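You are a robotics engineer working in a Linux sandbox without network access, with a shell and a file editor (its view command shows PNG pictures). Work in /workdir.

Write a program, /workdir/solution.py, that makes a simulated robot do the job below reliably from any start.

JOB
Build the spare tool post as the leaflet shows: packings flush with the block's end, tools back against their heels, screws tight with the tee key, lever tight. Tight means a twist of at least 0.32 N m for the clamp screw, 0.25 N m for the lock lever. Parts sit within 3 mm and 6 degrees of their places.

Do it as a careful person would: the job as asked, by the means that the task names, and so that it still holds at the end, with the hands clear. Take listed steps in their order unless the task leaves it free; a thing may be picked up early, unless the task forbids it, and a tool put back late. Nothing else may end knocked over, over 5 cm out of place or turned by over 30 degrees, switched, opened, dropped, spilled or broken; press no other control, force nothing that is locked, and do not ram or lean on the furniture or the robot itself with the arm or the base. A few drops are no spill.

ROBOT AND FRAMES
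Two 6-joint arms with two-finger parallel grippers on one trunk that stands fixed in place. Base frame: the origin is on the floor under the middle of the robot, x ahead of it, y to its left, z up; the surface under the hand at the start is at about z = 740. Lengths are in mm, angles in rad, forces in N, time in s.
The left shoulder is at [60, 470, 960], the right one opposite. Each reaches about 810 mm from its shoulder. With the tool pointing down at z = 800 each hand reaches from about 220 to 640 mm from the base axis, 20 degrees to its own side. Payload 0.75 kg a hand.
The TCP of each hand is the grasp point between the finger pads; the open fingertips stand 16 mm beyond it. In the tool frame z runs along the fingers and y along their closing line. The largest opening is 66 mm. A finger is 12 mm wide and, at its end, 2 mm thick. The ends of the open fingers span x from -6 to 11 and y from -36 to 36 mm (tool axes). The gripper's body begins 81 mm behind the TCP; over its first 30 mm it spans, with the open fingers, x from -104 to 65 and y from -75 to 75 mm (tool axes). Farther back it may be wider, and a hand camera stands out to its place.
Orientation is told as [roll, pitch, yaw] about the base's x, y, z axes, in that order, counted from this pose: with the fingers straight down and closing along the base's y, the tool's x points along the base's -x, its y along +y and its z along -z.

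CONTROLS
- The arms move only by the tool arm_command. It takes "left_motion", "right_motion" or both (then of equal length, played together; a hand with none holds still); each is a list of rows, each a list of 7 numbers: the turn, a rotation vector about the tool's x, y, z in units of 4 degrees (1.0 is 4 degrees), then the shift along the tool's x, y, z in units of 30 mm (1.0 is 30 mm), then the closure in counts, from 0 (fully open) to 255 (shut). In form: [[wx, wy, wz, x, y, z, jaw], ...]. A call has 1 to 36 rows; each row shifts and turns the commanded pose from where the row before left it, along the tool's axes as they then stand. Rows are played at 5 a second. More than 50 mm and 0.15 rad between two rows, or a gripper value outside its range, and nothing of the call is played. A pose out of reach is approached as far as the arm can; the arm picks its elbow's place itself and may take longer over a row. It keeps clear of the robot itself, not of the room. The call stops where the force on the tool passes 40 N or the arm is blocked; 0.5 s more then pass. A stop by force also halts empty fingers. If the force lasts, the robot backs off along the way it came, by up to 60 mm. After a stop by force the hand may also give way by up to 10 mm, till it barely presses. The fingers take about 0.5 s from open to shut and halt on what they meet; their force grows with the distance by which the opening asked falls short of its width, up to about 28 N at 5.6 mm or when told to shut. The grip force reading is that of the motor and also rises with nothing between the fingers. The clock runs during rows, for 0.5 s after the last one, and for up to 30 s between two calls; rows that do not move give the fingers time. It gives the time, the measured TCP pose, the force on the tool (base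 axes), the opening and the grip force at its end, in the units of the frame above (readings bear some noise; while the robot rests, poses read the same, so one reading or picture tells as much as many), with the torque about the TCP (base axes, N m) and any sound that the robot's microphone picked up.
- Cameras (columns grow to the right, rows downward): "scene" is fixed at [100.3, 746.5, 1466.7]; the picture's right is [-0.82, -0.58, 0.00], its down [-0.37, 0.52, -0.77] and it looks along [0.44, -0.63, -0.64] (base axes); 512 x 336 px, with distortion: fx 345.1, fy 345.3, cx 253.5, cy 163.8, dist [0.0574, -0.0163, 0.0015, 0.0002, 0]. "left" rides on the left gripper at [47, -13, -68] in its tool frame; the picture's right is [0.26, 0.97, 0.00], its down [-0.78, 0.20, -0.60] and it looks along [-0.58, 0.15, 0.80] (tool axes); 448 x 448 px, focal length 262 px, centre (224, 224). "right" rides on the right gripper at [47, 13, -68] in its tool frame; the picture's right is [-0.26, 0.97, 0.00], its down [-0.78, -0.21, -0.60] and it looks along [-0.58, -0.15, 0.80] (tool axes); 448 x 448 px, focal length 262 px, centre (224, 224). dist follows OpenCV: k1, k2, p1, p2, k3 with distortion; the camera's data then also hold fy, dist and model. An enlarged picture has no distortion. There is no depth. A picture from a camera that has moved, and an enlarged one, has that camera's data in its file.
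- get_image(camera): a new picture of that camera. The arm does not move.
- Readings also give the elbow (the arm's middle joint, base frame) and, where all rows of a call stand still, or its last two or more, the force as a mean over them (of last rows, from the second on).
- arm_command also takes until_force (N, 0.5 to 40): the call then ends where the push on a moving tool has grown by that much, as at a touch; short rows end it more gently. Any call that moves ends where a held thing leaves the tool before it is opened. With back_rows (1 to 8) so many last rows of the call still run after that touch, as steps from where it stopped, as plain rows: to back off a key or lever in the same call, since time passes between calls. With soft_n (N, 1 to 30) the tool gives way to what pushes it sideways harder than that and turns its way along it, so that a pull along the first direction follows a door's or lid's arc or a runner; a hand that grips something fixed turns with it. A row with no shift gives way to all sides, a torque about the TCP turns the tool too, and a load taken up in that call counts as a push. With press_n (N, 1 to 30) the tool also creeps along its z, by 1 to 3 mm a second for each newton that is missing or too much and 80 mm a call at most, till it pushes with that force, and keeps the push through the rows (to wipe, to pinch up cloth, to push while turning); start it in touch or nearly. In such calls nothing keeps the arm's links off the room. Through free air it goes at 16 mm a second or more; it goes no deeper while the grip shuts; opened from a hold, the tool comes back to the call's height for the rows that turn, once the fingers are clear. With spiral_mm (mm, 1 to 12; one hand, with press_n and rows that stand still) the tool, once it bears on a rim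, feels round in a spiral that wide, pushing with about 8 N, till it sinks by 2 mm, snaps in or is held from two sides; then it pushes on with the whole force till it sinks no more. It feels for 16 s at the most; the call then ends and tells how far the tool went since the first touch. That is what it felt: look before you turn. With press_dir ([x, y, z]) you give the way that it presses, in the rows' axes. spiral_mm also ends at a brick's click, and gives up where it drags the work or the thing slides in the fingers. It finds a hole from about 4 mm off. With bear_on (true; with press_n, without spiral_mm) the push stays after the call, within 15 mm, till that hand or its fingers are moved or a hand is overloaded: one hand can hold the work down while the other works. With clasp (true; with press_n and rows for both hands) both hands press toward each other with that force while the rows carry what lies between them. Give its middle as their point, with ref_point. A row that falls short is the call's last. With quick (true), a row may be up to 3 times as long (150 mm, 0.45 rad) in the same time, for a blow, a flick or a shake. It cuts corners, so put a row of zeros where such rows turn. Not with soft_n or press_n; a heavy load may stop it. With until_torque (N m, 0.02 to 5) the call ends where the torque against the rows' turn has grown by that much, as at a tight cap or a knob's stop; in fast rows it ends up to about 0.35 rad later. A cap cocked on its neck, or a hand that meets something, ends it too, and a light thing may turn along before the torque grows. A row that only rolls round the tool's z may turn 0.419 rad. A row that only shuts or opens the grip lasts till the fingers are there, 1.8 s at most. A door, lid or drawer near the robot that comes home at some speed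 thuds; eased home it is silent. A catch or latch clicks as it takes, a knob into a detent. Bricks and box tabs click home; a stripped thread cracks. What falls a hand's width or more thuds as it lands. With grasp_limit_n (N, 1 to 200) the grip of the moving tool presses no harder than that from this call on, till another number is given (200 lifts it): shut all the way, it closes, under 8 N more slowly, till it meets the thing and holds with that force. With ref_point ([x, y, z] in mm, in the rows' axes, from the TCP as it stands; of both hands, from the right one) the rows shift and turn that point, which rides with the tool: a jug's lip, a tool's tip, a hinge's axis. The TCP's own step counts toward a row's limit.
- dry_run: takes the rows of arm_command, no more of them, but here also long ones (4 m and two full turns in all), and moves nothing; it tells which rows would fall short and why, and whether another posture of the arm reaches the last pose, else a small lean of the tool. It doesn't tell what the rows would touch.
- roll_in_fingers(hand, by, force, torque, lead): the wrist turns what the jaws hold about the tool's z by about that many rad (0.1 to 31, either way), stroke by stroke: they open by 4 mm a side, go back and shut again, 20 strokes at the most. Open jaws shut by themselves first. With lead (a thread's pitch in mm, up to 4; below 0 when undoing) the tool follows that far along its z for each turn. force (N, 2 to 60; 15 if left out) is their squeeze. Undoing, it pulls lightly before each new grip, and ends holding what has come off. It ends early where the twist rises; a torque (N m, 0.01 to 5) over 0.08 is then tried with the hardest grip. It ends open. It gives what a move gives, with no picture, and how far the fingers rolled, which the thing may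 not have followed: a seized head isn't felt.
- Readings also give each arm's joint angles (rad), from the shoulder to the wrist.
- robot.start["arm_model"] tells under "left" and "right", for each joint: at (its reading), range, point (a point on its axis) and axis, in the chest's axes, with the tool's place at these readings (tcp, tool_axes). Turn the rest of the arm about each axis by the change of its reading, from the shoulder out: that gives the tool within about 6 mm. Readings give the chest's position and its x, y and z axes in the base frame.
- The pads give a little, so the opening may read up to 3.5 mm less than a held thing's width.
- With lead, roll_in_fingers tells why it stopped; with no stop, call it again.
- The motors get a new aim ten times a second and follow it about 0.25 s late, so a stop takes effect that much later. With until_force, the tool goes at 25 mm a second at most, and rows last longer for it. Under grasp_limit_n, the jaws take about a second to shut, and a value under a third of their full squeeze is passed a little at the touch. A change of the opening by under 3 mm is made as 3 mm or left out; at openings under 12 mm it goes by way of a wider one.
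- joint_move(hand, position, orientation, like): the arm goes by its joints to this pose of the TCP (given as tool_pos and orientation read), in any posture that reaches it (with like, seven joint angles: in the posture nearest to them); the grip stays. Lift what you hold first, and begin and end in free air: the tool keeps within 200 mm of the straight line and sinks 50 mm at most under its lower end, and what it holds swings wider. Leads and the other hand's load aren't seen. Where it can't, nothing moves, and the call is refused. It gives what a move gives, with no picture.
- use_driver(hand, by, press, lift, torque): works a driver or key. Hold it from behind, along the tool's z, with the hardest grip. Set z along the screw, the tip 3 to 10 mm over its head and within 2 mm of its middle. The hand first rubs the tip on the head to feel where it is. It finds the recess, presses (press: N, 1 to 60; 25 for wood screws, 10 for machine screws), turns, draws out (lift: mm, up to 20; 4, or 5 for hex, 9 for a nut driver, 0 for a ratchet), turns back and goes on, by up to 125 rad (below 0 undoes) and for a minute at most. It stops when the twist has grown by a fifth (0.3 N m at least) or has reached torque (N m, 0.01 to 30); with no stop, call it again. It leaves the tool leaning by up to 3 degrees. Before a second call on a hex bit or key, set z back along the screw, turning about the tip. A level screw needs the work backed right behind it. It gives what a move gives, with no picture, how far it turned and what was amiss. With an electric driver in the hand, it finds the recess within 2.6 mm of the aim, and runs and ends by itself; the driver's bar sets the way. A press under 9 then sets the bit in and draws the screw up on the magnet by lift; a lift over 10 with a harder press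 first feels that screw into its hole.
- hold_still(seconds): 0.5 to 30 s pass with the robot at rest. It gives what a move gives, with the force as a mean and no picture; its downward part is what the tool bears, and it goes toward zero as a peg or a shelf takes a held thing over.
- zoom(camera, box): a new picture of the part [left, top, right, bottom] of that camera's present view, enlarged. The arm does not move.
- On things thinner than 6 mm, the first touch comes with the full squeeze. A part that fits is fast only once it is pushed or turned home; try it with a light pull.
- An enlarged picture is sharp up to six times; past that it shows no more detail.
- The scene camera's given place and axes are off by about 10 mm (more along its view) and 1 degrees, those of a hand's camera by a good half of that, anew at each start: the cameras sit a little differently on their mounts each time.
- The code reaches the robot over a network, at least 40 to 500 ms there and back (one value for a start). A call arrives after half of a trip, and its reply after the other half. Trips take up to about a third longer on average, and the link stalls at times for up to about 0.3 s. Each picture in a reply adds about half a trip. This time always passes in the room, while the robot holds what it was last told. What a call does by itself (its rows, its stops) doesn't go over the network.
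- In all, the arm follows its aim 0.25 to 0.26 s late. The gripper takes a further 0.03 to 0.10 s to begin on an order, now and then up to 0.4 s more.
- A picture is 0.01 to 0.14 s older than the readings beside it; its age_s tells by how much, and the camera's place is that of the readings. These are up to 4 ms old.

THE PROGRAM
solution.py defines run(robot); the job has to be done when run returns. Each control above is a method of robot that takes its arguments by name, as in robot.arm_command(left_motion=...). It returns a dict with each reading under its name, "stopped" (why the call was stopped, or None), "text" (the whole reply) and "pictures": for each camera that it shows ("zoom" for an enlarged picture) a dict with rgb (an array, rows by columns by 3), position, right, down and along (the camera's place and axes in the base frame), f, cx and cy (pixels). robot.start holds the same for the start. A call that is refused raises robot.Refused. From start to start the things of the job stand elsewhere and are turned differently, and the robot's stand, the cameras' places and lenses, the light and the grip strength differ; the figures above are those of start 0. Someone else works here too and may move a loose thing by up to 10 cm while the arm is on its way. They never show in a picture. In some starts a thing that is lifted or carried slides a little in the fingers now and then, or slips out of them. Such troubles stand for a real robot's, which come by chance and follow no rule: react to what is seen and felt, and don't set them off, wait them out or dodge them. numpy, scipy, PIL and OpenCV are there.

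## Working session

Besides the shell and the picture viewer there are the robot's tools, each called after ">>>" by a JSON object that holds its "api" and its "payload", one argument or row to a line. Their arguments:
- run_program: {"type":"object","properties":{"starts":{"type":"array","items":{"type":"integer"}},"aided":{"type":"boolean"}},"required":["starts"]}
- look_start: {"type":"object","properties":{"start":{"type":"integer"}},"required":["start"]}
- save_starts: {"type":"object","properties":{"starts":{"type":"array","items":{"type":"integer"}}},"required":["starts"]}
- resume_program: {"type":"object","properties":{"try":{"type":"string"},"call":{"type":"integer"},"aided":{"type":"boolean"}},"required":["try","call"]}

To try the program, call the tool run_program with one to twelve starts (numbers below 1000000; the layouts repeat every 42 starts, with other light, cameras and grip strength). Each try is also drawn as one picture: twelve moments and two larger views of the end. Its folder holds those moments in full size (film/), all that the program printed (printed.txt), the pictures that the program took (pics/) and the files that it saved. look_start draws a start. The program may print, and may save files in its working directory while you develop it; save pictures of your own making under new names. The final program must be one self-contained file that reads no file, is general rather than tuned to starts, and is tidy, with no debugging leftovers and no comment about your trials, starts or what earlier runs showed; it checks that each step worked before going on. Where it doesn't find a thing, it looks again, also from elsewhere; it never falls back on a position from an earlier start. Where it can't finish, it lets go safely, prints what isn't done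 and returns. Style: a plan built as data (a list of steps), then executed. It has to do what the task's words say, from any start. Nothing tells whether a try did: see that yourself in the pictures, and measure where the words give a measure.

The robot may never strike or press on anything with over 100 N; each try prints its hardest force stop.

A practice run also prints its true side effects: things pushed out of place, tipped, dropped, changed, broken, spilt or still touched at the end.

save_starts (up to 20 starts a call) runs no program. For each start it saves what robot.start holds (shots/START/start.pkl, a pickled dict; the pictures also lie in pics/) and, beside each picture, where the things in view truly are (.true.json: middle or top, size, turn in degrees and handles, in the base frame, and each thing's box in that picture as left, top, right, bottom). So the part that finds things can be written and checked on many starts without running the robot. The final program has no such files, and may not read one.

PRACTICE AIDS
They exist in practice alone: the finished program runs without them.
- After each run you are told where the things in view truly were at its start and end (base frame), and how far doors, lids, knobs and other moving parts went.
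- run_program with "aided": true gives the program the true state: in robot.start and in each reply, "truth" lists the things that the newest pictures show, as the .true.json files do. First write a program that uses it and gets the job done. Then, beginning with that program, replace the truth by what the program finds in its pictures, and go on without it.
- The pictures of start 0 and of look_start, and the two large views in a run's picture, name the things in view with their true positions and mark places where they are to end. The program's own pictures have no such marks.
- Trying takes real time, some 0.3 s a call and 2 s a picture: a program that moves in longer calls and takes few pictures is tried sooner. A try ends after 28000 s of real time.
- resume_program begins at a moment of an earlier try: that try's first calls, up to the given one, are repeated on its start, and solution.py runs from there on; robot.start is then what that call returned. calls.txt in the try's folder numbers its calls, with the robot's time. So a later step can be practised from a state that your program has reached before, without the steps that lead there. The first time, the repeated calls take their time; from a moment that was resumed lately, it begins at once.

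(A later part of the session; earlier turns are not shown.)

```bash
cd /workdir; cat src/5_arm.py src/6_cell.py
```

```text
# ---------------------------------------------------------------- the arms

SIDES = {'left': -1, 'right': 1}
RANGES = np.array([[-3.0, 3.0], [-1.7, 1.15], [0.64, 2.9], [-2.9, 2.9], [0.2, 2.1], [-2.95, 2.95]])
STOPS = np.array([[-3.03, 3.03], [-1.8, 1.2], [0.61, 3.08], [-3.03, 3.03], [0.1, 2.18], [-3.03, 3.03]])
READING_OFFSETS = np.array([0, -1.4, 0.9, 0, -0.2, 0]) / 1000
DROOP = np.array([0, 54, 16, 40, 40, 0]) / 1e6
YIELD = np.array([0, 6, 2, 16, 16, 16]) / 1e6
FRICTION = np.array([2, 10.5, 6.5, 3, 4, 2.5]) / 1000
TRUNK_FRONT, TRUNK_TOP = 182, 843
UPPER_ARM, CROOK = np.hypot(60, 300), np.arctan2(60, 300)


def shoulder(side):
    return np.array([60, -470 * SIDES[side], 960.0])


def links(side, q):
    s = SIDES[side]
    steps = [at(*shoulder(side)) @ rz(s * q[0]), ry(q[1]), at(60, 0, 300) @ ry(q[2]),
             at(z=300) @ rz(s * q[3]), ry(q[4]), rz(s * q[5]) @ at(z=200)]
    return np.array(list(itertools.accumulate(steps, np.matmul)))


def forward(side, q):
    return links(side, q)[-1]


def jacobian(side, q, point=(0, 0, 0)):
    """How the tool turns, and a point of the tool frame moves, with each joint."""
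    L = links(side, q)
    axes = np.where(np.array([1, 0, 0, 1, 0, 1])[:, None], SIDES[side] * L[:, :3, 2], L[:, :3, 1])
    return np.concatenate([axes.T, np.cross(axes, apply(L[-1], point) - L[:, :3, 3]).T])


def elbow_angle(side, T):
    """The elbow's angle at one tool pose or many; a pose that is too far gives a straight elbow."""
    reach = length(T[..., :3, 3] - 200 * T[..., :3, 2] - shoulder(side))
    return CROOK + np.arccos(np.clip((reach ** 2 - UPPER_ARM ** 2 - 300 ** 2) / (600 * UPPER_ARM), -1, 1))


def inverse(side, T):
    """The joint angles of one tool pose or many."""
    s, wrist = SIDES[side], (T[..., :3, 3] - 200 * T[..., :3, 2] - shoulder(side)).T
    bend = elbow_angle(side, T) - CROOK
    lift = np.arctan2(np.hypot(*wrist[:2]), wrist[2]) - np.arctan2(300 * np.sin(bend), UPPER_ARM + 300 * np.cos(bend))
    forearm = Rotation.from_euler('ZY', np.transpose([heading(wrist), lift + bend]))
    x, y, z = (forearm.inv().as_matrix() @ T[..., :3, :3]).T
    return np.transpose([s * heading(wrist), lift - CROOK, bend + CROOK, s * heading(z),
                         np.arccos(np.clip(z[2], -1, 1)), s * np.arctan2(y[2], -x[2])])


def trunk_gap(T):
    """The gap between the gripper, at one pose or many, and the robot's trunk."""
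    poses, skin = T.reshape(-1, 4, 4), gripper_shape(OPEN).skin[0][::12]
    gaps, near = np.full(len(poses), 100.0), poses[:, 0, 3] - 200 * poses[:, 0, 2].clip(0) < TRUNK_FRONT + 170
    x, z = (poses[near, k, :3] @ skin.T + poses[near, k, 3:] for k in (0, 2))
    gaps[near] = np.maximum(x - TRUNK_FRONT, z - TRUNK_TOP).min(1)
    return gaps.reshape(T.shape[:-2])


def leverage(side, q):
    """The lever of the hand's weight about each joint."""
    return jacobian(side, q, (0, 0, -100))[5]


def camera_pose(picture):
    axes = np.stack([picture['right'], picture['down'], picture['along']], 1)
    return pose(Rotation.from_matrix(axes).as_matrix(), picture['position'])


class Arm:
    """One arm.  It leads each joint's command by that joint's droop and friction."""

    def __init__(self, robot, side):
        self.robot, self.side, self.twin = robot, side, None
        self.errors = np.zeros(14)
        self.lead, self.band = np.zeros(6), np.zeros(6)
        self.jaw, self.held, self.grasp, self.width = 0.0, None, None, 0.0
        self.command, self.rows, self.goal, self.directions = None, [], None, None
        self.jolted, self.way_out = False, None
        self.read(robot.start)
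        self.lens = inv(forward(side, self.q)) @ camera_pose(robot.start['pictures'][side])

    def read(self, reply):
        side, self.reply = self.side, reply
        told = pose(Rotation.from_euler('xyz', reply[side + '_orientation']).as_matrix() @ ry(np.pi)[:3, :3],
                    reply[side + '_tool_pos'])
        q = np.delete(reply[side + '_joint angles'], 2) + READING_OFFSETS
        J, trust = jacobian(side, q), belief(0.06, 0.12)
        self.q = q + np.linalg.solve(J.T @ trust @ J + np.eye(6) / 0.0007 ** 2, J.T @ trust @ gap(told, forward(side, q)))
        self.opening = reply[side + '_opening']

    def true_pose(self, q, errors=None):
        """Where the fingers truly are at these readings: joint offsets, sag, and the fingers' seat."""
        e = self.errors if errors is None else errors
        sag = np.array([0, e[6], e[7], 0, 0, 0]) * leverage(self.side, q) / 500
        return forward(self.side, q + e[:6] + sag) @ twist(e[8:])

    @property
    def pose(self):
        return self.true_pose(self.q)

    def joints(self, T):
        """The readings at which the fingers truly are at T."""
        q = inverse(self.side, T @ inv(twist(self.errors[8:]))) - self.errors[:6]
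        return q - np.array([0, *self.errors[6:8], 0, 0, 0]) * leverage(self.side, q) / 500

    def leeway(self, T):
        """How far the joints are from the ends of their ranges, and from the trunk, at one tool pose or many."""
        q = inverse(self.side, T) - self.errors[:6]
        return np.minimum(np.minimum(q - RANGES[:, 0], RANGES[:, 1] - q).min(-1), trunk_gap(T) / 400)

    def azimuth(self, point):
        return heading(np.subtract(point[:2], shoulder(self.side)[:2]))

    def balls(self, q):
        """Balls that cover the forearm and the hand: their centres and radii."""
        L = links(self.side, q)
        forearm = np.c_[np.linspace(L[2, :3, 3], L[3, :3, 3], 6), np.full(6, 50)]
        return np.concatenate([forearm, np.c_[apply(L[-1], HAND_BALLS[:, :3]), HAND_BALLS[:, 3]]])

    def aim(self, q, directions):
        """The commanded pose that holds the joints at q while they turn in these directions."""
        droop = DROOP * leverage(self.side, q)
        if self.held:
            centre = apply(self.held.in_hand, self.held.shape.middle)
            droop += YIELD * WEIGHTS.get(self.held.kind, 0.5) * jacobian(self.side, q, centre)[5]
        friction = FRICTION + 0.42 * abs(droop) + self.band
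        return forward(self.side, np.clip(q + droop + self.lead + directions * friction, *STOPS.T))

    def queue(self, *poses):
        """Adds the rows that lead to these commanded poses."""
        for T in poses:
            for piece in between(self.command, T, 48, 0.145):
                d = gap(inv(self.command) @ piece, np.eye(4))
                self.rows.append([*d[:3] / (4 * DEG), *d[3:] / 30, self.jaw])
                self.command = piece

    def trace(self, path):
        """Adds the rows that run through these joint readings."""
        path = np.array([self.goal if self.rows else self.q, *path])
        if abs(np.diff(path, axis=0)).max() > 1.0:
            raise Trouble(f'the {self.side} wrist would have to swing round')
        directions = np.clip(np.diff(path, axis=0) / 0.0004, -1, 1)
        self.queue(*[self.aim(q, d) for q, d in zip(path, [directions[0], *directions])])
        self.goal, self.directions = path[-1], directions[-1]

    def send(self, **options):
        """Plays the rows."""
        rows, self.rows = self.rows, []
        for k in range(0, len(rows), 36):
            self.read(self.robot.arm_command(**{self.side + '_motion': rows[k:k + 36]}, **options))
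            self.twin.read(self.reply)
            if why := self.reply['stopped'] or 'out of reach' in self.reply['text'] and 'a pose is out of reach':
                self.command, self.jolted = forward(self.side, self.q), True
                with contextlib.suppress(self.robot.Refused):
                    self.wake(self.pose)
                raise (Slip if 'left the tool' in why else Stop)(f'the {self.side} arm was stopped: {why}')

    def follow(self, path, free=True):
        """Runs through joint readings and rests in the middle of the friction's band, where nothing creeps."""
        for _ in range(3):
            self.trace(path)
            self.queue(self.command, self.command, self.aim(self.goal, 0))
            try:
                self.send()
                break
            except Slip:
                self.check_hold()
                path = path[length(path - self.q).argmin():]
        if free and abs(self.goal - self.q).max() > 0.06:
            raise Trouble(f'the {self.side} arm does not get where it is sent')
        if free:
            short = np.clip(self.goal - self.q, -0.012, 0.012)
            self.lead = np.clip(self.lead + 0.25 * short * abs(self.directions), -0.02, 0.02)
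            self.band = np.clip(self.band + 0.06 * short * self.directions, -0.003, 0.004)

    def arrive(self, path):
        """Follows a path through free air to a pose that the hand can come back to."""
        self.way_out = None
        self.follow(path)
        self.way_out = self.pose

    def line(self, *poses, step=15.0, turn=0.1):
        """Joint readings on straight lines through true poses, from where the rows end."""
        first = self.true_pose(self.goal) if self.rows else self.pose
        return [self.joints(T) for A, B in zip([first, *poses], poses) for T in between(A, B, step, turn)]

    def glide(self, *poses, step=15.0, turn=0.1, free=True):
        self.follow(self.line(*poses, step=step, turn=turn), free)

    def check_hold(self):
        if self.held and not -4.5 < self.opening - self.width < 4:
            lost, self.held = self.held, None
            raise Slip(f'the {lost.kind} is not in the fingers')

    def roll(self, angle):
        """Adds rows that turn only the last joint."""
        n = int(abs(angle) / 0.36) + 1
        self.rows += [[0, 0, angle / n / (4 * DEG), 0, 0, 0, self.jaw] for _ in range(n + 1)]
        self.rows[-1][2], self.command = 0, self.command @ rz(angle)

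    def settle(self, T, point=TIP, sideways=0.6, height=1.0, tries=5, free=True):
        """Small corrections, with as few of the large joints as will do, until a tool point is in place."""
        learned = self.lead, self.band
        for _ in range(tries):
            error = gap(T @ at(*point), self.pose @ at(*point))
            if length(error[3:5]) < sideways and abs(error[5]) < height and length(error[:3]) < 0.8 * DEG:
                break
            J, trust = jacobian(self.side, self.q, point), belief(0.4, (sideways / 2, sideways / 2, height / 2))
            choices = []
            for moving in itertools.product((0, 1), repeat=3):
                K = J * [*moving, 1, 1, 1]
                step = np.linalg.solve(K.T @ trust @ K + np.eye(6) / 0.02 ** 2, K.T @ trust @ error)
                left = error - K @ step
                choices.append((left @ trust @ left + 3 * sum(moving), step))
            self.follow([self.q + min(choices, key=lambda c: c[0])[1]], free)
        if length(gap(T @ at(*point), self.pose @ at(*point))[3:]) > 3.5:
            self.lead, self.band = learned

    def set_jaw(self, opening):
        """Takes effect with the next move."""
        self.jaw = float(np.clip(255 * (1 - opening / OPEN), 0, 255))

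    def grip(self, opening, **options):
        self.set_jaw(opening)
        self.queue(self.command, self.command)
        self.send(**options)

    def wake(self, T):
        """Sets the commanded pose anew, by a move of the joints."""
        q = self.joints(T)
        command = self.aim(q, 0)
        angles = Rotation.from_matrix((command @ ry(np.pi))[:3, :3]).as_euler('xyz')
        self.read(self.robot.joint_move(hand=self.side, position=command[:3, 3], orientation=angles,
                                        like=np.insert(q, 2, 0)))
        self.command, self.jolted = command, False

    def looking(self, point, distance, azimuth, tilt, roll=0.0, pixel=(0, -0.3)):
        """The tool pose that shows a point in the part of the picture that the fingers leave free."""
        camera = tool_axes(azimuth, tilt, roll) @ self.lens
        return pose(camera, point - distance * unit(camera[:3, :3] @ [*pixel, 1])) @ inv(self.lens)

    def view(self, points=None, margin=1.25):
        """A new picture, enlarged round the points if there are any."""
        box = None
        if points is not None:
            P = apply(inv(self.pose @ self.lens), points)
            u = np.clip(224 + 262.3 * P[:, :2] / np.maximum(P[:, 2:], 10), 0, 448)
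            size = int(np.clip(margin * np.ptp(u, axis=0).max() + 8, 76, 448))
            corner = np.clip((u.min(0) + u.max(0) - size) / 2, 0, 448 - size).astype(int).tolist()
            box = corner + [c + size for c in corner] if size < 400 else None
        reply = self.robot.zoom(camera=self.side, box=box) if box else self.robot.get_image(camera=self.side)
        picture = reply['pictures']['zoom' if box else self.side]
        view = View(picture, self.pose @ self.lens, [(finger_shape(round(self.opening)), self.pose)])
        view.arm, view.q = self, self.q.copy()
        return view


# ---------------------------------------------------------------- the work cell

SURVEY_SPOTS = [(-160, 420), (0, 430), (150, 380), (130, 170), (-10, 220), (-160, 220), (-150, 30)]


@dataclass(eq=False)
class Thing:
    kind: str
    pose: np.ndarray
    mounted: bool = False
    in_hand: np.ndarray = field(default_factory=lambda: np.eye(4))

    @property
    def shape(self):
        return SHAPES[self.kind]

    @property
    def middle(self):
        return apply(self.pose, self.shape.middle)


class Cell:
    """The two arms, and what is known of the things round them."""

    def __init__(self, robot):
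        self.robot = robot
        self.arms = left, right = [Arm(robot, side) for side in SIDES]
        left.twin, right.twin = right, left
        self.slide, self.table, self.key_yaw, self.things, self.sightings = None, None, None, [], []
        self.fitted, self.sockets = {}, {}

    @property
    def block(self):
        return self.all('block')[0]

    def move(self, thing, T):
        """Notes a thing's new pose.  What is fitted into the block goes with the block."""
        if thing.kind == 'block':
            for part in self.fitted.values():
                if part.kind != 'lever':
                    part.pose = T @ inv(thing.pose) @ part.pose
        thing.pose = T

    def unfit(self, thing):
        thing.mounted, self.fitted = False, {place: t for place, t in self.fitted.items() if t is not thing}

    def on_stud(self, thing):
        return length((thing.pose - self.slide.pose)[:2, 3]) < 10

    def standing(self, *but):
        """All the things that are in no hand."""
        return [t for t in self.things if t not in but and all(t is not arm.held for arm in self.arms)]

    def obstacles(self, *but):
        return np.concatenate([apply(t.pose, t.shape.skin[0]) for t in self.standing(*but)] + [np.zeros((1, 3))])

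    def view(self, arm, points=None, margin=1.25):
        view, other = arm.view(points, margin), arm.twin
        view.hands = view.blockers + [(gripper_shape(round(other.opening)), other.pose)]
        return self.aimed(view, None)

    def aimed(self, view, thing):
        """The view, with whatever is mounted or held as blockers of the sight on this thing."""
        view.blockers = view.hands + [(t.shape, t.pose) for t in self.standing(thing) if t.mounted]
        view.blockers += [(a.held.shape, a.pose @ a.held.in_hand) for a in self.arms if a.held not in (None, thing)]
        return view

    # ---- moving about

    def home(self, arm):
        return pose(tool_axes(0.15 * SIDES[arm.side]), shoulder(arm.side) + [300, 50 * SIDES[arm.side], 60])

    def apart(self, arm, q):
        """The gap between the hands and forearms, with this arm at the joint angles q."""
        mine, theirs = arm.balls(q), arm.twin.balls(arm.twin.q)
        return (length(mine[:, None, :3] - theirs[:, :3]) - mine[:, 3:] - theirs[:, 3]).min()

    def free_way(self, arm, goal):
        """Joint readings from here to the goal, over whatever stands in between; None if there are none."""
        points, opening, other = self.obstacles(), max(arm.opening, OPEN * (1 - arm.jaw / 255)), arm.twin
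        if other.held:
            points = np.concatenate([points, apply(other.pose, gripper_shape(round(other.opening)).skin[0]),
                                     apply(other.pose @ other.held.in_hand, other.held.shape.skin[0])])

        def gap_at(q):
            T = arm.true_pose(q)
            load = room(arm.held.shape, T @ arm.held.in_hand, points) if arm.held else np.inf
            return min(load, trunk_gap(T), room(gripper_shape(round(opening)), T, points))

        first, last = (gap_at(q) - 2 for q in (arm.q, goal))
        for wanted, rise in itertools.product((22, 12, 6), (0, 40, 80, 130, 190, 260)):
            floor = min(forward(arm.side, q)[2, 3] for q in (arm.q, goal))
            tops = [q - np.eye(6)[1] * max(0, floor + rise - forward(arm.side, q)[2, 3]) / abs(leverage(arm.side, q)[1])
                    for q in (arm.q, goal)]
            way = joint_line(arm.side, arm.q, *tops, goal)
            if all(gap_at(q) > min(wanted, first + 2 * k, last + 2 * (len(way) - 1 - k)) for k, q in enumerate(way)):
                return way

    def open_jaw(self, arm, opening):
        """Sets an empty hand's opening for its next move, after drawing back to where there is room for it."""
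        points = self.obstacles()
        back = next((b for b in range(0, 80, 20) if room(gripper_shape(round(opening)), arm.pose @ at(z=-b), points) > 8), 80)
        if back:
            arm.glide(arm.pose @ at(z=-back), step=10)
        arm.set_jaw(opening)

    def travel(self, arm, T, opening=OPEN):
        """Goes to a pose through free air; the other arm makes room if it has to."""
        if not arm.held:
            self.open_jaw(arm, opening)
        if arm.jolted:
            arm.wake(arm.pose)
        for back in (0, 30, 60):
            if way := self.free_way(arm, arm.joints(T @ at(z=-back))):
                way += [arm.joints(T @ at(z=-b)) for b in range(back - 15, -1, -15)]
                self.make_room(arm, way)
                return arm.arrive(way)
        raise Trouble(f'the {arm.side} arm has no free way')

    def make_room(self, arm, way):
        other = arm.twin
        away = other.held or length(gap(other.pose, self.home(other))[3:]) < 30
        if not away and min(self.apart(arm, q) for q in way) < 20:
            self.travel(other, self.home(other))

    # ---- calibration

    def find_fingers(self, arm):
        """Measures where the camera sits from the fingers in its pictures."""
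        arm.wake(pose(tool_axes(0.2 * SIDES[arm.side], 0.9), shoulder(arm.side) + [370, 110 * SIDES[arm.side], 140]))
        for _ in range(3):
            view = arm.view()
            view.camera, view.blockers, outline = arm.lens, [], finger_outline(arm.opening)
            starts = [view.slid(outline, at(*arm.lens[:3, 2] * depth), 40) for depth in range(-12, 13, 4)]
            fit = max((refine(outline, T, belief(0.5, 5), [view], pivot=arm.lens[:3, 3]) for T in starts),
                      key=lambda f: f.score)
            if fit.score > 0.45:
                arm.lens = inv(fit.pose) @ arm.lens
                return
            arm.glide(arm.pose @ ry(-0.25))
        raise Trouble(f'the {arm.side} camera does not show its fingers')

    def find_slide(self, arm):
        """Looks for the green plate of the slide and returns the picture's best fit."""
        for x, y in ((480, 0), (480, 130), (480, -130), (600, 0), (380, 0)):
            T = arm.looking(np.array([x, y, TABLE]), 370, arm.azimuth((x, y)) / 2, 0.15)
            if arm.leeway(T) < 0:
                continue
            self.travel(arm, T)
            view, shape, fits = arm.view(), SHAPES['slide'], []
            for dx, dy in itertools.product((-70, 70), (-80, 20, 120)):
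                start = view.slid(shape, at(x + dx, y + dy, TABLE + SLIDE_HEIGHT), 60, level=True)
                start = view.slid(shape, start, 16, level=True)
                fits.append(refine(shape, start, belief(4, 20), [view]))
            fit = max(fits, key=lambda f: f.score * min(f.points, 100))
            if fit.score > 0.55 and fit.points > 60:
                return view, fit
        raise Trouble('the slide is not found')

    def note_slide(self, view, fit):
        """Adds a sighting of the slide, and solves for its place and the errors of both arms."""
        spread = np.linalg.inv(fit.information + belief(20, 100)) + np.linalg.inv(belief(0.05, 0.25))
        weight = np.linalg.cholesky(np.linalg.inv(spread)).T
        self.sightings.append((view.arm, view.q, view.arm.lens @ inv(view.camera) @ fit.pose, weight))
        spreads = np.array([1.5 * DEG] * 6 + [0.3 * DEG] * 2 + [0.25 * DEG] * 3 + [1.0] * 3)

        def residuals(x):
            errors = dict(zip(self.arms, x[4:].reshape(2, -1) * spreads))
            slide = at(x[0], x[1], TABLE + SLIDE_HEIGHT + x[2]) @ rz(x[3] * DEG)
            seen = [w @ gap(arm.true_pose(q, errors[arm]) @ T, slide) for arm, q, T, w in self.sightings]
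            return np.concatenate(seen + [[x[2] / 0.3, x[3] / 10], x[4:]])

        x = np.concatenate([fit.pose[:2, 3], [0, 0]] + [arm.errors / spreads for arm in self.arms])
        x = least_squares(residuals, x, loss='soft_l1', f_scale=2.0, max_nfev=12).x
        for arm, errors in zip(self.arms, x[4:].reshape(2, -1) * spreads):
            arm.errors = errors
        if self.slide is None:
            self.slide = Thing('slide', np.eye(4), mounted=True)
            self.things.append(self.slide)
        self.slide.pose = at(x[0], x[1], TABLE + SLIDE_HEIGHT + x[2]) @ rz(x[3] * DEG)

    def calibrate(self, arm):
        self.note_slide(*self.find_slide(arm))
        shape, centre = self.slide.shape, apply(self.slide.pose, (0, -20, 15))
        for swing, tilt, roll, distance in ((0, 10, 0, 270), (-35, 15, 0, 260), (0, 0, -50, 270), (0, 0, 50, 270),
                                            (40, 15, 0, 260), (25, 35, 0, 230), (0, 45, 0, 300), (-25, 35, 0, 230),
                                            (0, 20, 0, 210)):
            poses = [arm.looking(centre, distance, arm.azimuth(centre) + swing * DEG, (tilt + more) * DEG, roll * DEG)
                     for more in (0, 10, 20)]
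            poses = [T for T in poses if arm.leeway(T) > 0.05 and T[2, 3] > TABLE + 150]
            if poses:
                self.travel(arm, poses[0])
                view = self.aimed(self.view(arm, apply(self.slide.pose, shape.corners), 1.1), self.slide)
                start = view.slid(shape, self.slide.pose, 40)
                fit = refine(shape, start, belief(2, 8), [view])
                if fit.score > 0.5:
                    self.note_slide(view, fit)
        if sum(sighting[0] is arm for sighting in self.sightings) < 4:
            raise Trouble(f'the {arm.side} arm could not be calibrated')
        self.travel(arm, self.home(arm))

    # ---- finding things

    def look_from_above(self, arm, spot, distance, swing=0.0, least_tilt=0):
        """Brings the camera over a spot, as steeply as the arm and the things round it allow."""
        for farther, tilt in itertools.product((0, 50, 100), range(least_tilt, 70, 10)):
            T = arm.looking(spot, distance + farther, arm.azimuth(spot) + swing, tilt * DEG, pixel=(0, -0.42))
            if arm.leeway(T) > 0.05 and room(gripper_shape(66), T, self.obstacles()) > 20:
                self.travel(arm, T)
                return True
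        return False

    def survey(self, shift=(0, 0), swing=0.0):
        """Pictures the whole table and finds all the loose things anew."""
        stud, views = self.slide.pose[:3, 3], []
        for arm in self.arms:
            for x, y in np.add(SURVEY_SPOTS, shift):
                if self.look_from_above(arm, stud + [x, -y * SIDES[arm.side], -SLIDE_HEIGHT], 310, swing):
                    views.append(self.view(arm))
            self.travel(arm, self.home(arm))
        chart = Chart(views, stud[:2] + [-260, -620], stud[:2] + [450, 620])
        self.table = chart.places[cv2.erode(chart.table, np.ones((31, 31)), borderValue=0) > 0][::40]
        self.things = [t for t in self.things if t.mounted or t not in self.standing()]
        for kind in LIES:
            for _ in range(COUNTS.get(kind, 1) - len(self.all(kind))):
                if (T := chart.pick_out(kind)) is not None:
                    self.things.append(Thing(kind, T))

    def nearest_arm(self, point):
        """The arm that is nearest to a point, of those with an empty hand."""
        return min(self.arms, key=lambda arm: length(point - shoulder(arm.side)) + 1000 * bool(arm.held))

    def all(self, kind):
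        return [t for t in self.things if t.kind == kind]

    def inspect(self, thing):
        """Looks closely from two sides; tells whether the thing is still there, and corrects its pose."""
        centre, reach = thing.middle, thing.shape.radius + 14
        arm, views = self.nearest_arm(centre), []
        for swing in (-0.6, 0.6, 0):
            if len(views) < 2 and self.look_from_above(arm, centre, 150 + 1.3 * reach, swing, 15 * (thing.kind == 'packing')):
                views.append(self.view(arm, centre + reach * circle(8), 1.0))
        if not views:
            return True
        chart = Chart(views, centre[:2] - reach - 10, centre[:2] + reach + 10)
        for t in self.all(thing.kind):
            if t is not thing:
                chart.strike(t.shape, t.pose)
        T = chart.confirm(thing.kind, thing.pose)
        thing.pose = thing.pose if T is None else T
        return T is not None


def room(shape, T, points, floor=True):
    """The gap that a shape at T leaves to the table and to the points."""
    corners = apply(T, shape.corners)
    near = ((points > corners.min(0) - 25) & (points < corners.max(0) + 25)).all(1)
    return shape.distance(apply(inv(T), points[near])).min(initial=min(25, corners[:, 2].min() - TABLE) if floor else 25)


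def joint_line(side, *corners):
    """Joint angles on straight lines between the corners, in steps that make a row."""
    way = []
    for a, b in zip(corners, corners[1:]):
        speed = jacobian(side, (a + b) / 2) @ (b - a)
        n = int(np.ceil(max(length(speed[3:]) / 28, length(speed[:3]) / 0.11, abs(b - a).max() / 0.13)))
        way += [a + (b - a) * k / n for k in range(1, n + 1)]
    return way or [corners[-1]]
```

```bash
cd /workdir; cat src/7_grasp.py; sed -n 1,200p src/8_handle.py
```

```text
# ---------------------------------------------------------------- grasps, and how to get a thing from here to there

def flipped(poses, height):
    return poses + [T @ at(z=height) @ rx(np.pi) for T in poses]


SYMMETRIES = {'sleeve': flipped(turns(24), 48), 'ring': flipped(turns(1), 8), 'collar': flipped(turns(24), 28),
              'washer': flipped(turns(24), 5), 'screw': turns(36), 'key': turns(2), 'block': turns(2)}

# Where a kind of thing may be pinched: the pose of the pinch (closing along its y), its width, and its cost.
PINCHES = {
    'sleeve': [(at(z=34), 18, 0)],
    'ring': [(T @ at(z=z), 54, z - 5) for T in turns(24)[:12] for z in (5, 7)],
    'block': [(at(z=36), 56, 0.3), (rz(QUARTER) @ at(z=32), 52, 0)],
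    'packing': [(at(-35, 0, z), 12, 0) for z in (7, 10)] + [(at(x, 0, z), 12, z - 3) for x in (0, 33) for z in (3, 4, 5, 5.5, 6)]
               + [(at(-35.5, 0, 12.5) @ rz(QUARTER), 7, 2)],
    'tool': [(at(x, 0, z), 12, abs(x) / 60) for x, z in ((-40, 9), (-40, 10.5), (0, 7), (30, 7))],
    'screw': [(at(z=26), 13, 0)],
    'collar': [(at(z=19), 24, 0)],
    'washer': [(at(z=z), 28, z - 2.5) for z in (2.5, 3.5, 4.5)],
    'lever': [(T @ at(z=z), 30, 0) for T in turns(24)[:12] for z in (8, 19)]
             + [(HANDLE @ at(40) @ rx(k * np.pi / 12), 8.8, 40 + abs(np.sin(k * np.pi / 12)) * 8) for k in range(12)],
    'key': [(at(z=98), 14, 0)] + [(T @ at(z=z), 6, 0) for T in turns(6)[:3] for z in (20, 50)],
}
DEPTHS = {'key': 7, 'lever': 3}
RESTS = {'lever': (0, 1, 2), 'packing': (0, 1, 2), 'washer': [1]}
SPARE, WIDE, LOOK = 10.0, 42.0, 45.0
LIFT, MOMENT = (at(z=22), at(z=45)), 3500


@functools.lru_cache(None)
def grasps(kind):
    """Tool poses in the thing's frame, with their widths and costs."""
    skin, found = SHAPES[kind].skin[0], []
    for (pinch, width, cost), flip, k in itertools.product(PINCHES[kind], turns(2), range(48)):
        G = pinch @ flip @ ry(k * np.pi / 24) @ at(z=DEPTHS.get(kind, 2)) @ at(*-TIP)
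        gaps = (gripper_shape(width + 2).distance(apply(inv(G @ at(z=-back)), skin[::2])).min() for back in (0, 20))
        if G[2, 2] < (0.85 if kind in ('lever', 'packing', 'screw') else 0.2) and all(gap > 0 for gap in gaps):
            found.append((G, width, cost))
    return [np.array(column) for column in zip(*found)]


def strain(arm, way):
    """How awkward a run of tool poses is for an arm, which is least exact when stretched; infinite if it cannot."""
    way = np.array(way)
    T = way.reshape(-1, 4, 4)
    leeway, q = arm.leeway(T), inverse(arm.side, T)
    cost = np.where((leeway > 0.03) & (T[:, 2, 2] < -0.3), (0.3 / (abs(leeway) + 0.1)) ** 2 + (1.3 / q[:, 2]) ** 4, np.inf)
    swing = np.ptp(q.reshape(*way.shape[:-2], 6), axis=0).max(-1)
    return np.where(swing < 2.8, cost.reshape(way.shape[:-2]).max(0), np.inf)


def skewed(tools, skew):
    """Tool poses turned about the vertical through their tips.  A light thing that is pinched so turns to fit."""
    turned = rz(skew) @ tools @ at(*TIP)
    turned[..., 3] = (tools @ at(*TIP))[..., 3]
    return turned @ at(*-TIP)


def opening_for(width, skew=0.0):
    return np.minimum(OPEN, width / np.cos(skew) + SPARE + 16 * abs(np.tan(skew)))


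class Stance:
    """All the ways to hold a thing at one pose and through the motions in way: costs by arm, symmetry and grasp."""

    def __init__(self, cell, thing, T, way=LIFT, symmetries=None, skew=0.0, riders=()):
        self.cell, self.thing, self.way, self.skew, self.riders = cell, thing, way, skew, riders
        G, self.widths, costs = grasps(thing.kind)
        self.places = T @ np.array(symmetries or SYMMETRIES.get(thing.kind, turns(1)))
        self.tools, self.openings = skewed(self.places[:, None] @ G, skew), opening_for(self.widths, skew)
        lowest = (self.tools[..., 2, :3] @ gripper_shape(0).corners.T).min(2) + self.tools[..., 2, 3]
        lowest -= abs(self.tools[..., 2, 1]) * self.openings / 2
        above = lowest - min(TABLE, apply(T, thing.shape.corners)[:, 2].min()) > 0.7
        self.costs = np.full((2, *above.shape), np.inf)
        for cost, arm in zip(self.costs, cell.arms):
            tools = self.tools[above]
            moved = [tools, tools @ at(z=-LOOK)] + [motion @ tools for motion in way]
            cost[above] = strain(arm, moved) + (costs + 0 * above)[above] / 2
            cost += 25 * (way is LIFT and WEIGHTS.get(thing.kind, 0) * length((T[:3, 3] - shoulder(arm.side))[:2]) > MOMENT)
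        self.checked = set()

    def check(self, a, g):
        """Charges the best way with this arm and grasp for its closeness to other things, if that is not done yet."""
        s = self.costs[a, :, g].argmin()
        if (a, s, g) in self.checked:
            return True
        self.checked.add((a, s, g))
        T, points = self.tools[s, g], self.cell.obstacles(self.thing, *self.riders)
        loose = self.openings[g]
        poses = [(loose, T @ at(z=-back)) for back in (0, 15, 30)] + [(max(loose, WIDE), T @ at(z=-LOOK))]
        poses += [(self.widths[g], motion @ T) for motion in self.way]
        free = min(room(gripper_shape(round(opening)), U, points, floor=False) for opening, U in poses)
        self.costs[a, s, g] += 6 / (free + 0.5) if free > 0.8 else np.inf
        return False

    def verified(self):
        """The checked cost of each arm and grasp."""
        for a, g in np.argwhere(self.costs.min(1) < np.inf):
            while self.costs[a, :, g].min() < np.inf and not self.check(a, g):
                pass
        return self.costs.min(1)

    def choice(self, a, g):
        return self.places[self.costs[a, :, g].argmin()]

    def is_possible(self, extra=0.0):
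        """Checks the cheapest ways, with these extra costs, until one stands."""
        while (total := self.costs.min(1) + extra).min() < np.inf:
            if self.check(*np.unravel_index(total.argmin(), total.shape)):
                return True
        return False

    def best(self, extra=0.0):
        """The cheapest arm and grasp."""
        if not self.is_possible(extra):
            raise Unreachable(f'no hand can get at the {self.thing.kind}')
        return np.unravel_index((self.costs.min(1) + extra).argmin(), self.costs[:, 0].shape)


def free_spots(cell, thing):
    """Places on the table with room for a thing: one that suits each arm, and three that both reach."""
    corners = apply(LIES[thing.kind][0], thing.shape.corners)
    free = KDTree(cell.obstacles(thing)[:, :2]).query(cell.table[:, :2])[0] - length(corners[:, :2]).max()
    reach, spots = np.array([length(cell.table - shoulder(side)) for side in SIDES]), []
    for cost in (*abs(reach - 420), *[reach.max(0)] * 3):
        taken = np.any([length(cell.table - spot) < 100 for spot in spots], 0)
        spots.append(cell.table[(cost + 5 * np.maximum(60 - free, 0) + 500 * taken + 2000 * (free < 12)).argmin()])
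    return spots


def resting_poses(cell, thing):
    """Poses at which a thing may be set down."""
    lies = [LIES[thing.kind][k] for k in RESTS.get(thing.kind, [0])]
    return [at(*spot) @ T @ lie for spot in free_spots(cell, thing) for lie in lies
            for T in turns(1 if is_round(thing.kind) and lean(lie) < 0.1 else 12)]


def cheapest_chain(start, goals, stops, limit):
    """The first leg of the cheapest way to a goal, by up to two stops: arm, grasp and the stance to reach."""
    stances = goals + stops
    best = np.array([stance.costs.min(1) for stance in stances])
    while True:
        to_go = [np.where(np.arange(len(stances)) < len(goals), 0, np.inf)]
        for _ in range(2):
            holding = (best + to_go[-1][:, None, None]).min(0)
            to_go.append(np.where(to_go[0] == 0, 0, (best + holding).min((1, 2)) + 8))
        here, chain = start, []
        for remaining in to_go[::-1]:
            sums = here.costs.min(1) + best + remaining[:, None, None]
            if sums.min() > limit:
                return None
            k, a, g = np.unravel_index(sums.argmin(), sums.shape)
            chain.append((here, stances[k], a, g))
            here = stances[k]
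            if k < len(goals):
                break
        if all([stance.check(a, g) for *ends, a, g in chain for stance in ends]):
            _, end, a, g = chain[0]
            return a, g, end
        for _, stance, *_ in chain:
            best[stances.index(stance)] = stance.costs.min(1)


def plan_transfer(cell, thing, goals):
    """How to begin taking a thing to one of the goals: its stance, the arm, the grasp and the stance to reach."""
    start = Stance(cell, thing, thing.pose)
    if leg := cheapest_chain(start, goals, [], 12):
        return start, *leg
    stops = [Stance(cell, thing, T) for T in resting_poses(cell, thing)]
    for skew in (0, 14, -14, 28, -28, 42, -42, 56, -56, 70, -70):
        start = Stance(cell, thing, thing.pose, skew=skew * DEG) if skew else start
        if leg := cheapest_chain(start, goals, stops, 45):
            return start, *leg
    raise Trouble(f'there is no way to take the {thing.kind} to its place')


# ---------------------------------------------------------------- taking, gauging and putting

def close_on(cell, arm, thing, T, g, skew=0.0):
    """Shuts the fingers on a thing that is at T, with its grasp g."""
    G, width = (column[g] for column in grasps(thing.kind)[:2])
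    opening = opening_for(width, skew)
    cell.travel(arm, skewed(T @ G, skew) @ at(z=-LOOK), max(WIDE, opening))
    view = cell.aimed(cell.view(arm, apply(T, thing.shape.corners), 1.4), thing)
    start = view.slid(thing.shape, T, 4 * view.scale(T[:3, 3]), level=True)
    fit = refine(thing.shape, start, belief((0.7, 0.7, 3), (2, 2, 1)), [view], pivot=apply(start, thing.shape.middle))
    if fit.score < 0.3:
        raise Trouble(f'the {thing.kind} is not where it was')
    thing.pose, tool = fit.pose, skewed(fit.pose @ G, skew)
    arm.grip(opening)
    for back in (7, 0):
        arm.glide(tool @ at(z=-back), step=8)
        arm.settle(tool @ at(z=-back), sideways=1.2, height=1.0)
    arm.grip(0, grasp_limit_n=200)
    if skew:
        arm.grip(0)
    arm.held, arm.grasp, arm.width, thing.in_hand = thing, g, width, inv(G)
    arm.check_hold()


def take(cell, stance, a, g):
    """Lifts a thing out of its stance, and off the stud if it is on it."""
    arm, thing = cell.arms[a], stance.thing
    close_on(cell, arm, thing, stance.choice(a, g), g, stance.skew)
    threaded = cell.slide.pose[2, 3] + STUD_TOP - apply(thing.pose, thing.shape.corners)[:, 2].min()
    arm.way_out = at(z=max(45, cell.on_stud(thing) * (threaded + 10))) @ arm.pose
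    arm.glide(arm.way_out, step=8, free=False)
    arm.check_hold()
    return arm


def let_go(arm, back=LOOK):
    if arm.held is not arm.twin.held:
        arm.held.pose = arm.pose @ arm.held.in_hand
    arm.held = None
    T = arm.pose
    arm.queue(arm.aim(arm.q, 0))
    arm.grip(opening_for(arm.width))
    arm.glide(T @ at(z=-back), step=8, free=False)


def find_in_hand(arm, views):
    """Measures how the held thing sits between the fingers, where it may have turned or slid."""
    thing, best = arm.held, None
    arm.check_hold()
    for turn, slide in ((0, 0), (0, 5), (0.2, 0), (-0.2, 0), (0, 10), (0.4, 0), (-0.4, 0)):
        start = at(z=-slide) @ arm.pose @ about(TIP, ry(turn)) @ thing.in_hand
        prior = belief((2, 6, 2), (3, 1.5, 3), arm.pose)
        fit = refine(thing.shape, start, prior, views, (10, 7, 5, 3, 2, 1.3, 1), apply(arm.pose, TIP))
        best = fit if best is None or fit.score > best.score + 0.03 else best
        if best.score > 0.6:
            break
    if best.score < 0.25:
        raise Trouble(f'the {thing.kind} is not seen in the fingers')
    thing.pose, thing.in_hand = best.pose, inv(arm.pose) @ best.pose


def set_down(cell, arm, T):
    thing = arm.held
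    cell.travel(arm, at(z=30) @ T @ inv(thing.in_hand))
    find_in_hand(arm, [cell.aimed(cell.view(arm, apply(arm.pose @ thing.in_hand, thing.shape.corners), 1.5), thing)])
    for height in (6, -1):
        arm.glide(at(z=height) @ T @ inv(thing.in_hand), step=6, free=height > 0)
    let_go(arm)
    thing.pose = T


def move_aside(cell, thing):
    """Sets a loose thing down on a free part of the table."""
    start, a, g, end = plan_transfer(cell, thing, [Stance(cell, thing, T) for T in resting_poses(cell, thing)])
    set_down(cell, take(cell, start, a, g), end.choice(a, g))


def covering(cell, thing):
    """A loose part that lies on this thing, or None."""
    for other in cell.standing(thing):
        if other.kind in PINCHES and not other.mounted and other.middle[2] > thing.middle[2] + 2:
            if room(thing.shape, thing.pose, apply(other.pose, other.shape.skin[0]), floor=False) < 2.5:
                return other


def is_there(cell, thing):
    """Looks closely at a loose thing, on the table or on the post, and corrects its pose."""
    if thing.middle[2] < cell.slide.pose[2, 3] or length((thing.middle - cell.slide.pose[:3, 3])[:2]) > 80:
        return cell.inspect(thing)
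    fallen = [pose(thing.pose, apply(cell.slide.pose, z * Z)) for z in range(0, 97, 6) if cell.on_stud(thing)]
    with contextlib.suppress(Missing):
        examine(cell, thing, cell.slide, fallen)
        return True
    return False


def locate(cell, kind):
    """A loose thing of this kind, freshly looked at."""
    for shift, swing in (((0, 0), 0.0), ((40, -50), 0.5), ((-20, 50), -0.5), (None, None)):
        loose = [t for t in cell.all(kind) if not t.mounted]
        thing = min(loose, key=lambda t: length(t.middle - cell.slide.middle) / 100 - t.middle[2], default=None)
        if thing and is_there(cell, thing):
            return thing
        if shift:
            cell.survey(shift, swing)
    raise Trouble(f'no {kind} is found')


def fetch(cell, thing, goals):
    """Gets a thing into a hand so that it can go to one of its goals; returns the arm and the pose to go to."""
    if (other := covering(cell, thing)) and cell.inspect(other):
        move_aside(cell, other)
        thing = locate(cell, thing.kind)
    for _ in range(4):
        start, a, g, end = plan_transfer(cell, thing, stances := goals(thing))
        arm = take(cell, start, a, g)
        if end in stances:
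            return arm, end.choice(a, g)
        set_down(cell, arm, end.choice(a, g))
        if not cell.inspect(thing):
            break
    raise Trouble(f'the {thing.kind} could not be taken the right way round')


def meetings(cell, thing, giver, hold, width, costs):
    """Ways to pass a thing that the giver holds with this grasp, the best first: its pose and the taker's grasp."""
    (G, _, _), points = grasps(thing.kind), cell.obstacles()
    skin = apply(hold, gripper_shape(round(width + SPARE)).skin[0])
    wanted = [g for g in np.flatnonzero(costs < np.inf) if all(
        room(gripper_shape(WIDE), G[g] @ at(z=-back), skin, floor=False) > 7 for back in (0, 20, LOOK))]
    places = np.array([at(x, y, z) @ turn for x in (410, 480) for y in range(-210, 211, 70) for z in (830, 910)
                       for turn in turns(24)])
    ease = strain(giver, [places @ hold, places @ hold @ at(z=-LOOK)])
    ease += 2 * (length(places[:, :2, 3] - cell.slide.middle[:2]) < 130) + places[:, 2, 3] / 200
    places, ease = places[ease < np.inf], ease[ease < np.inf]
    totals = {g: ease + costs[g] + strain(giver.twin, [places @ G[g], places @ G[g] @ at(z=-LOOK)]) for g in wanted}
    for g in sorted(totals, key=lambda g: totals[g].min()):
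        for T in places[totals[g].argsort()[:min(30, (totals[g] < np.inf).sum())]]:
            if min(room(thing.shape, T, points), *[room(gripper_shape(WIDE), T @ H, points) for H in (hold, G[g])]) > 20:
                yield T @ hold, g
                break


def hand_over(cell, giver, costs, then=None):
    """Passes the held thing to the other hand, with the cheapest grasp from which it can then be passed back."""
    taker, thing = giver.twin, giver.held
    G, widths, _ = grasps(thing.kind)
    for T, g in meetings(cell, thing, giver, inv(thing.in_hand), giver.width, costs):
        if then is None or any(meetings(cell, thing, taker, G[g], widths[g], then)):
            cell.travel(giver, T)
            close_on(cell, taker, thing, giver.pose @ thing.in_hand, g)
            let_go(giver, 70)
            taker.check_hold()
            return taker
    raise Trouble(f'the hands cannot pass the {thing.kind}')


def regrip(cell, arm, costs):
    """Passes the held thing from hand to hand until the best arm has it, by costs for each arm and grasp."""
    a = costs.min(1).argmin()
    if costs[cell.arms.index(arm), arm.grasp] < np.inf:
        return arm
    if arm is cell.arms[a]:
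        arm = hand_over(cell, arm, np.zeros(costs.shape[1]), costs[a])
    return hand_over(cell, arm, costs[a])


def watch(cell, arm, points):
    """Brings the other hand's camera to where it sees these points, across this hand's line of sight."""
    other, centre, options = arm.twin, points.mean(0), []
    sight = unit((centre - (arm.pose @ arm.lens)[:3, 3])[:2])
    blockers = [(gripper_shape(round(arm.opening)), arm.pose)] + [(t.shape, t.pose) for t in cell.things if t.mounted]
    poses = [other.looking(centre, distance, other.azimuth(centre) + swing * DEG, tilt * DEG, pixel=(0, -0.36))
             for distance, swing, tilt in itertools.product((230, 290), range(-75, 76, 15), (25, 40, 55))]
    for k, T in enumerate([other.pose] + poses):
        camera = T @ other.lens
        eye, (x, y, z) = camera[:3, 3], apply(inv(camera), centre)
        if other.leeway(T) > 0.03 and abs(x) < 0.3 * z and -0.55 * z < y < -0.2 * z and z < 300:
            hidden = np.any([shape.hides(apply(inv(U), eye), apply(inv(U), points)) for shape, U in blockers], 0).mean()
            ray = unit(centre - eye)
            cost = 3 * hidden + 1.5 * (unit(ray[:2]) @ sight) ** 2 + 2 * (ray[2] + 0.5) ** 2 + z / 500 - 0.3 * (k == 0)
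            options.append((cost, k, T))
    for _, k, T in sorted(options):
        if k == 0 and other.jaw == 0:
            return
        if cell.apart(other, other.joints(T)) > 35 and room(gripper_shape(66), T, cell.obstacles()) > 20:
            cell.open_jaw(other, OPEN)
            way = cell.free_way(other, other.joints(T))
            if way and min(cell.apart(other, q) for q in way) > 15:
                return other.arrive(way)
    raise Trouble('the other hand finds no place to watch from')


def anchor(cell, views, base):
    """Corrects each view's camera so that the base is seen where it is known to be."""
    for view in views:
        prior = belief(0.3, 1.5)
        fit = refine(base.shape, base.pose, prior, [cell.aimed(view, base)], (8, 5, 3, 2, 1.3, 1), view.target)
```

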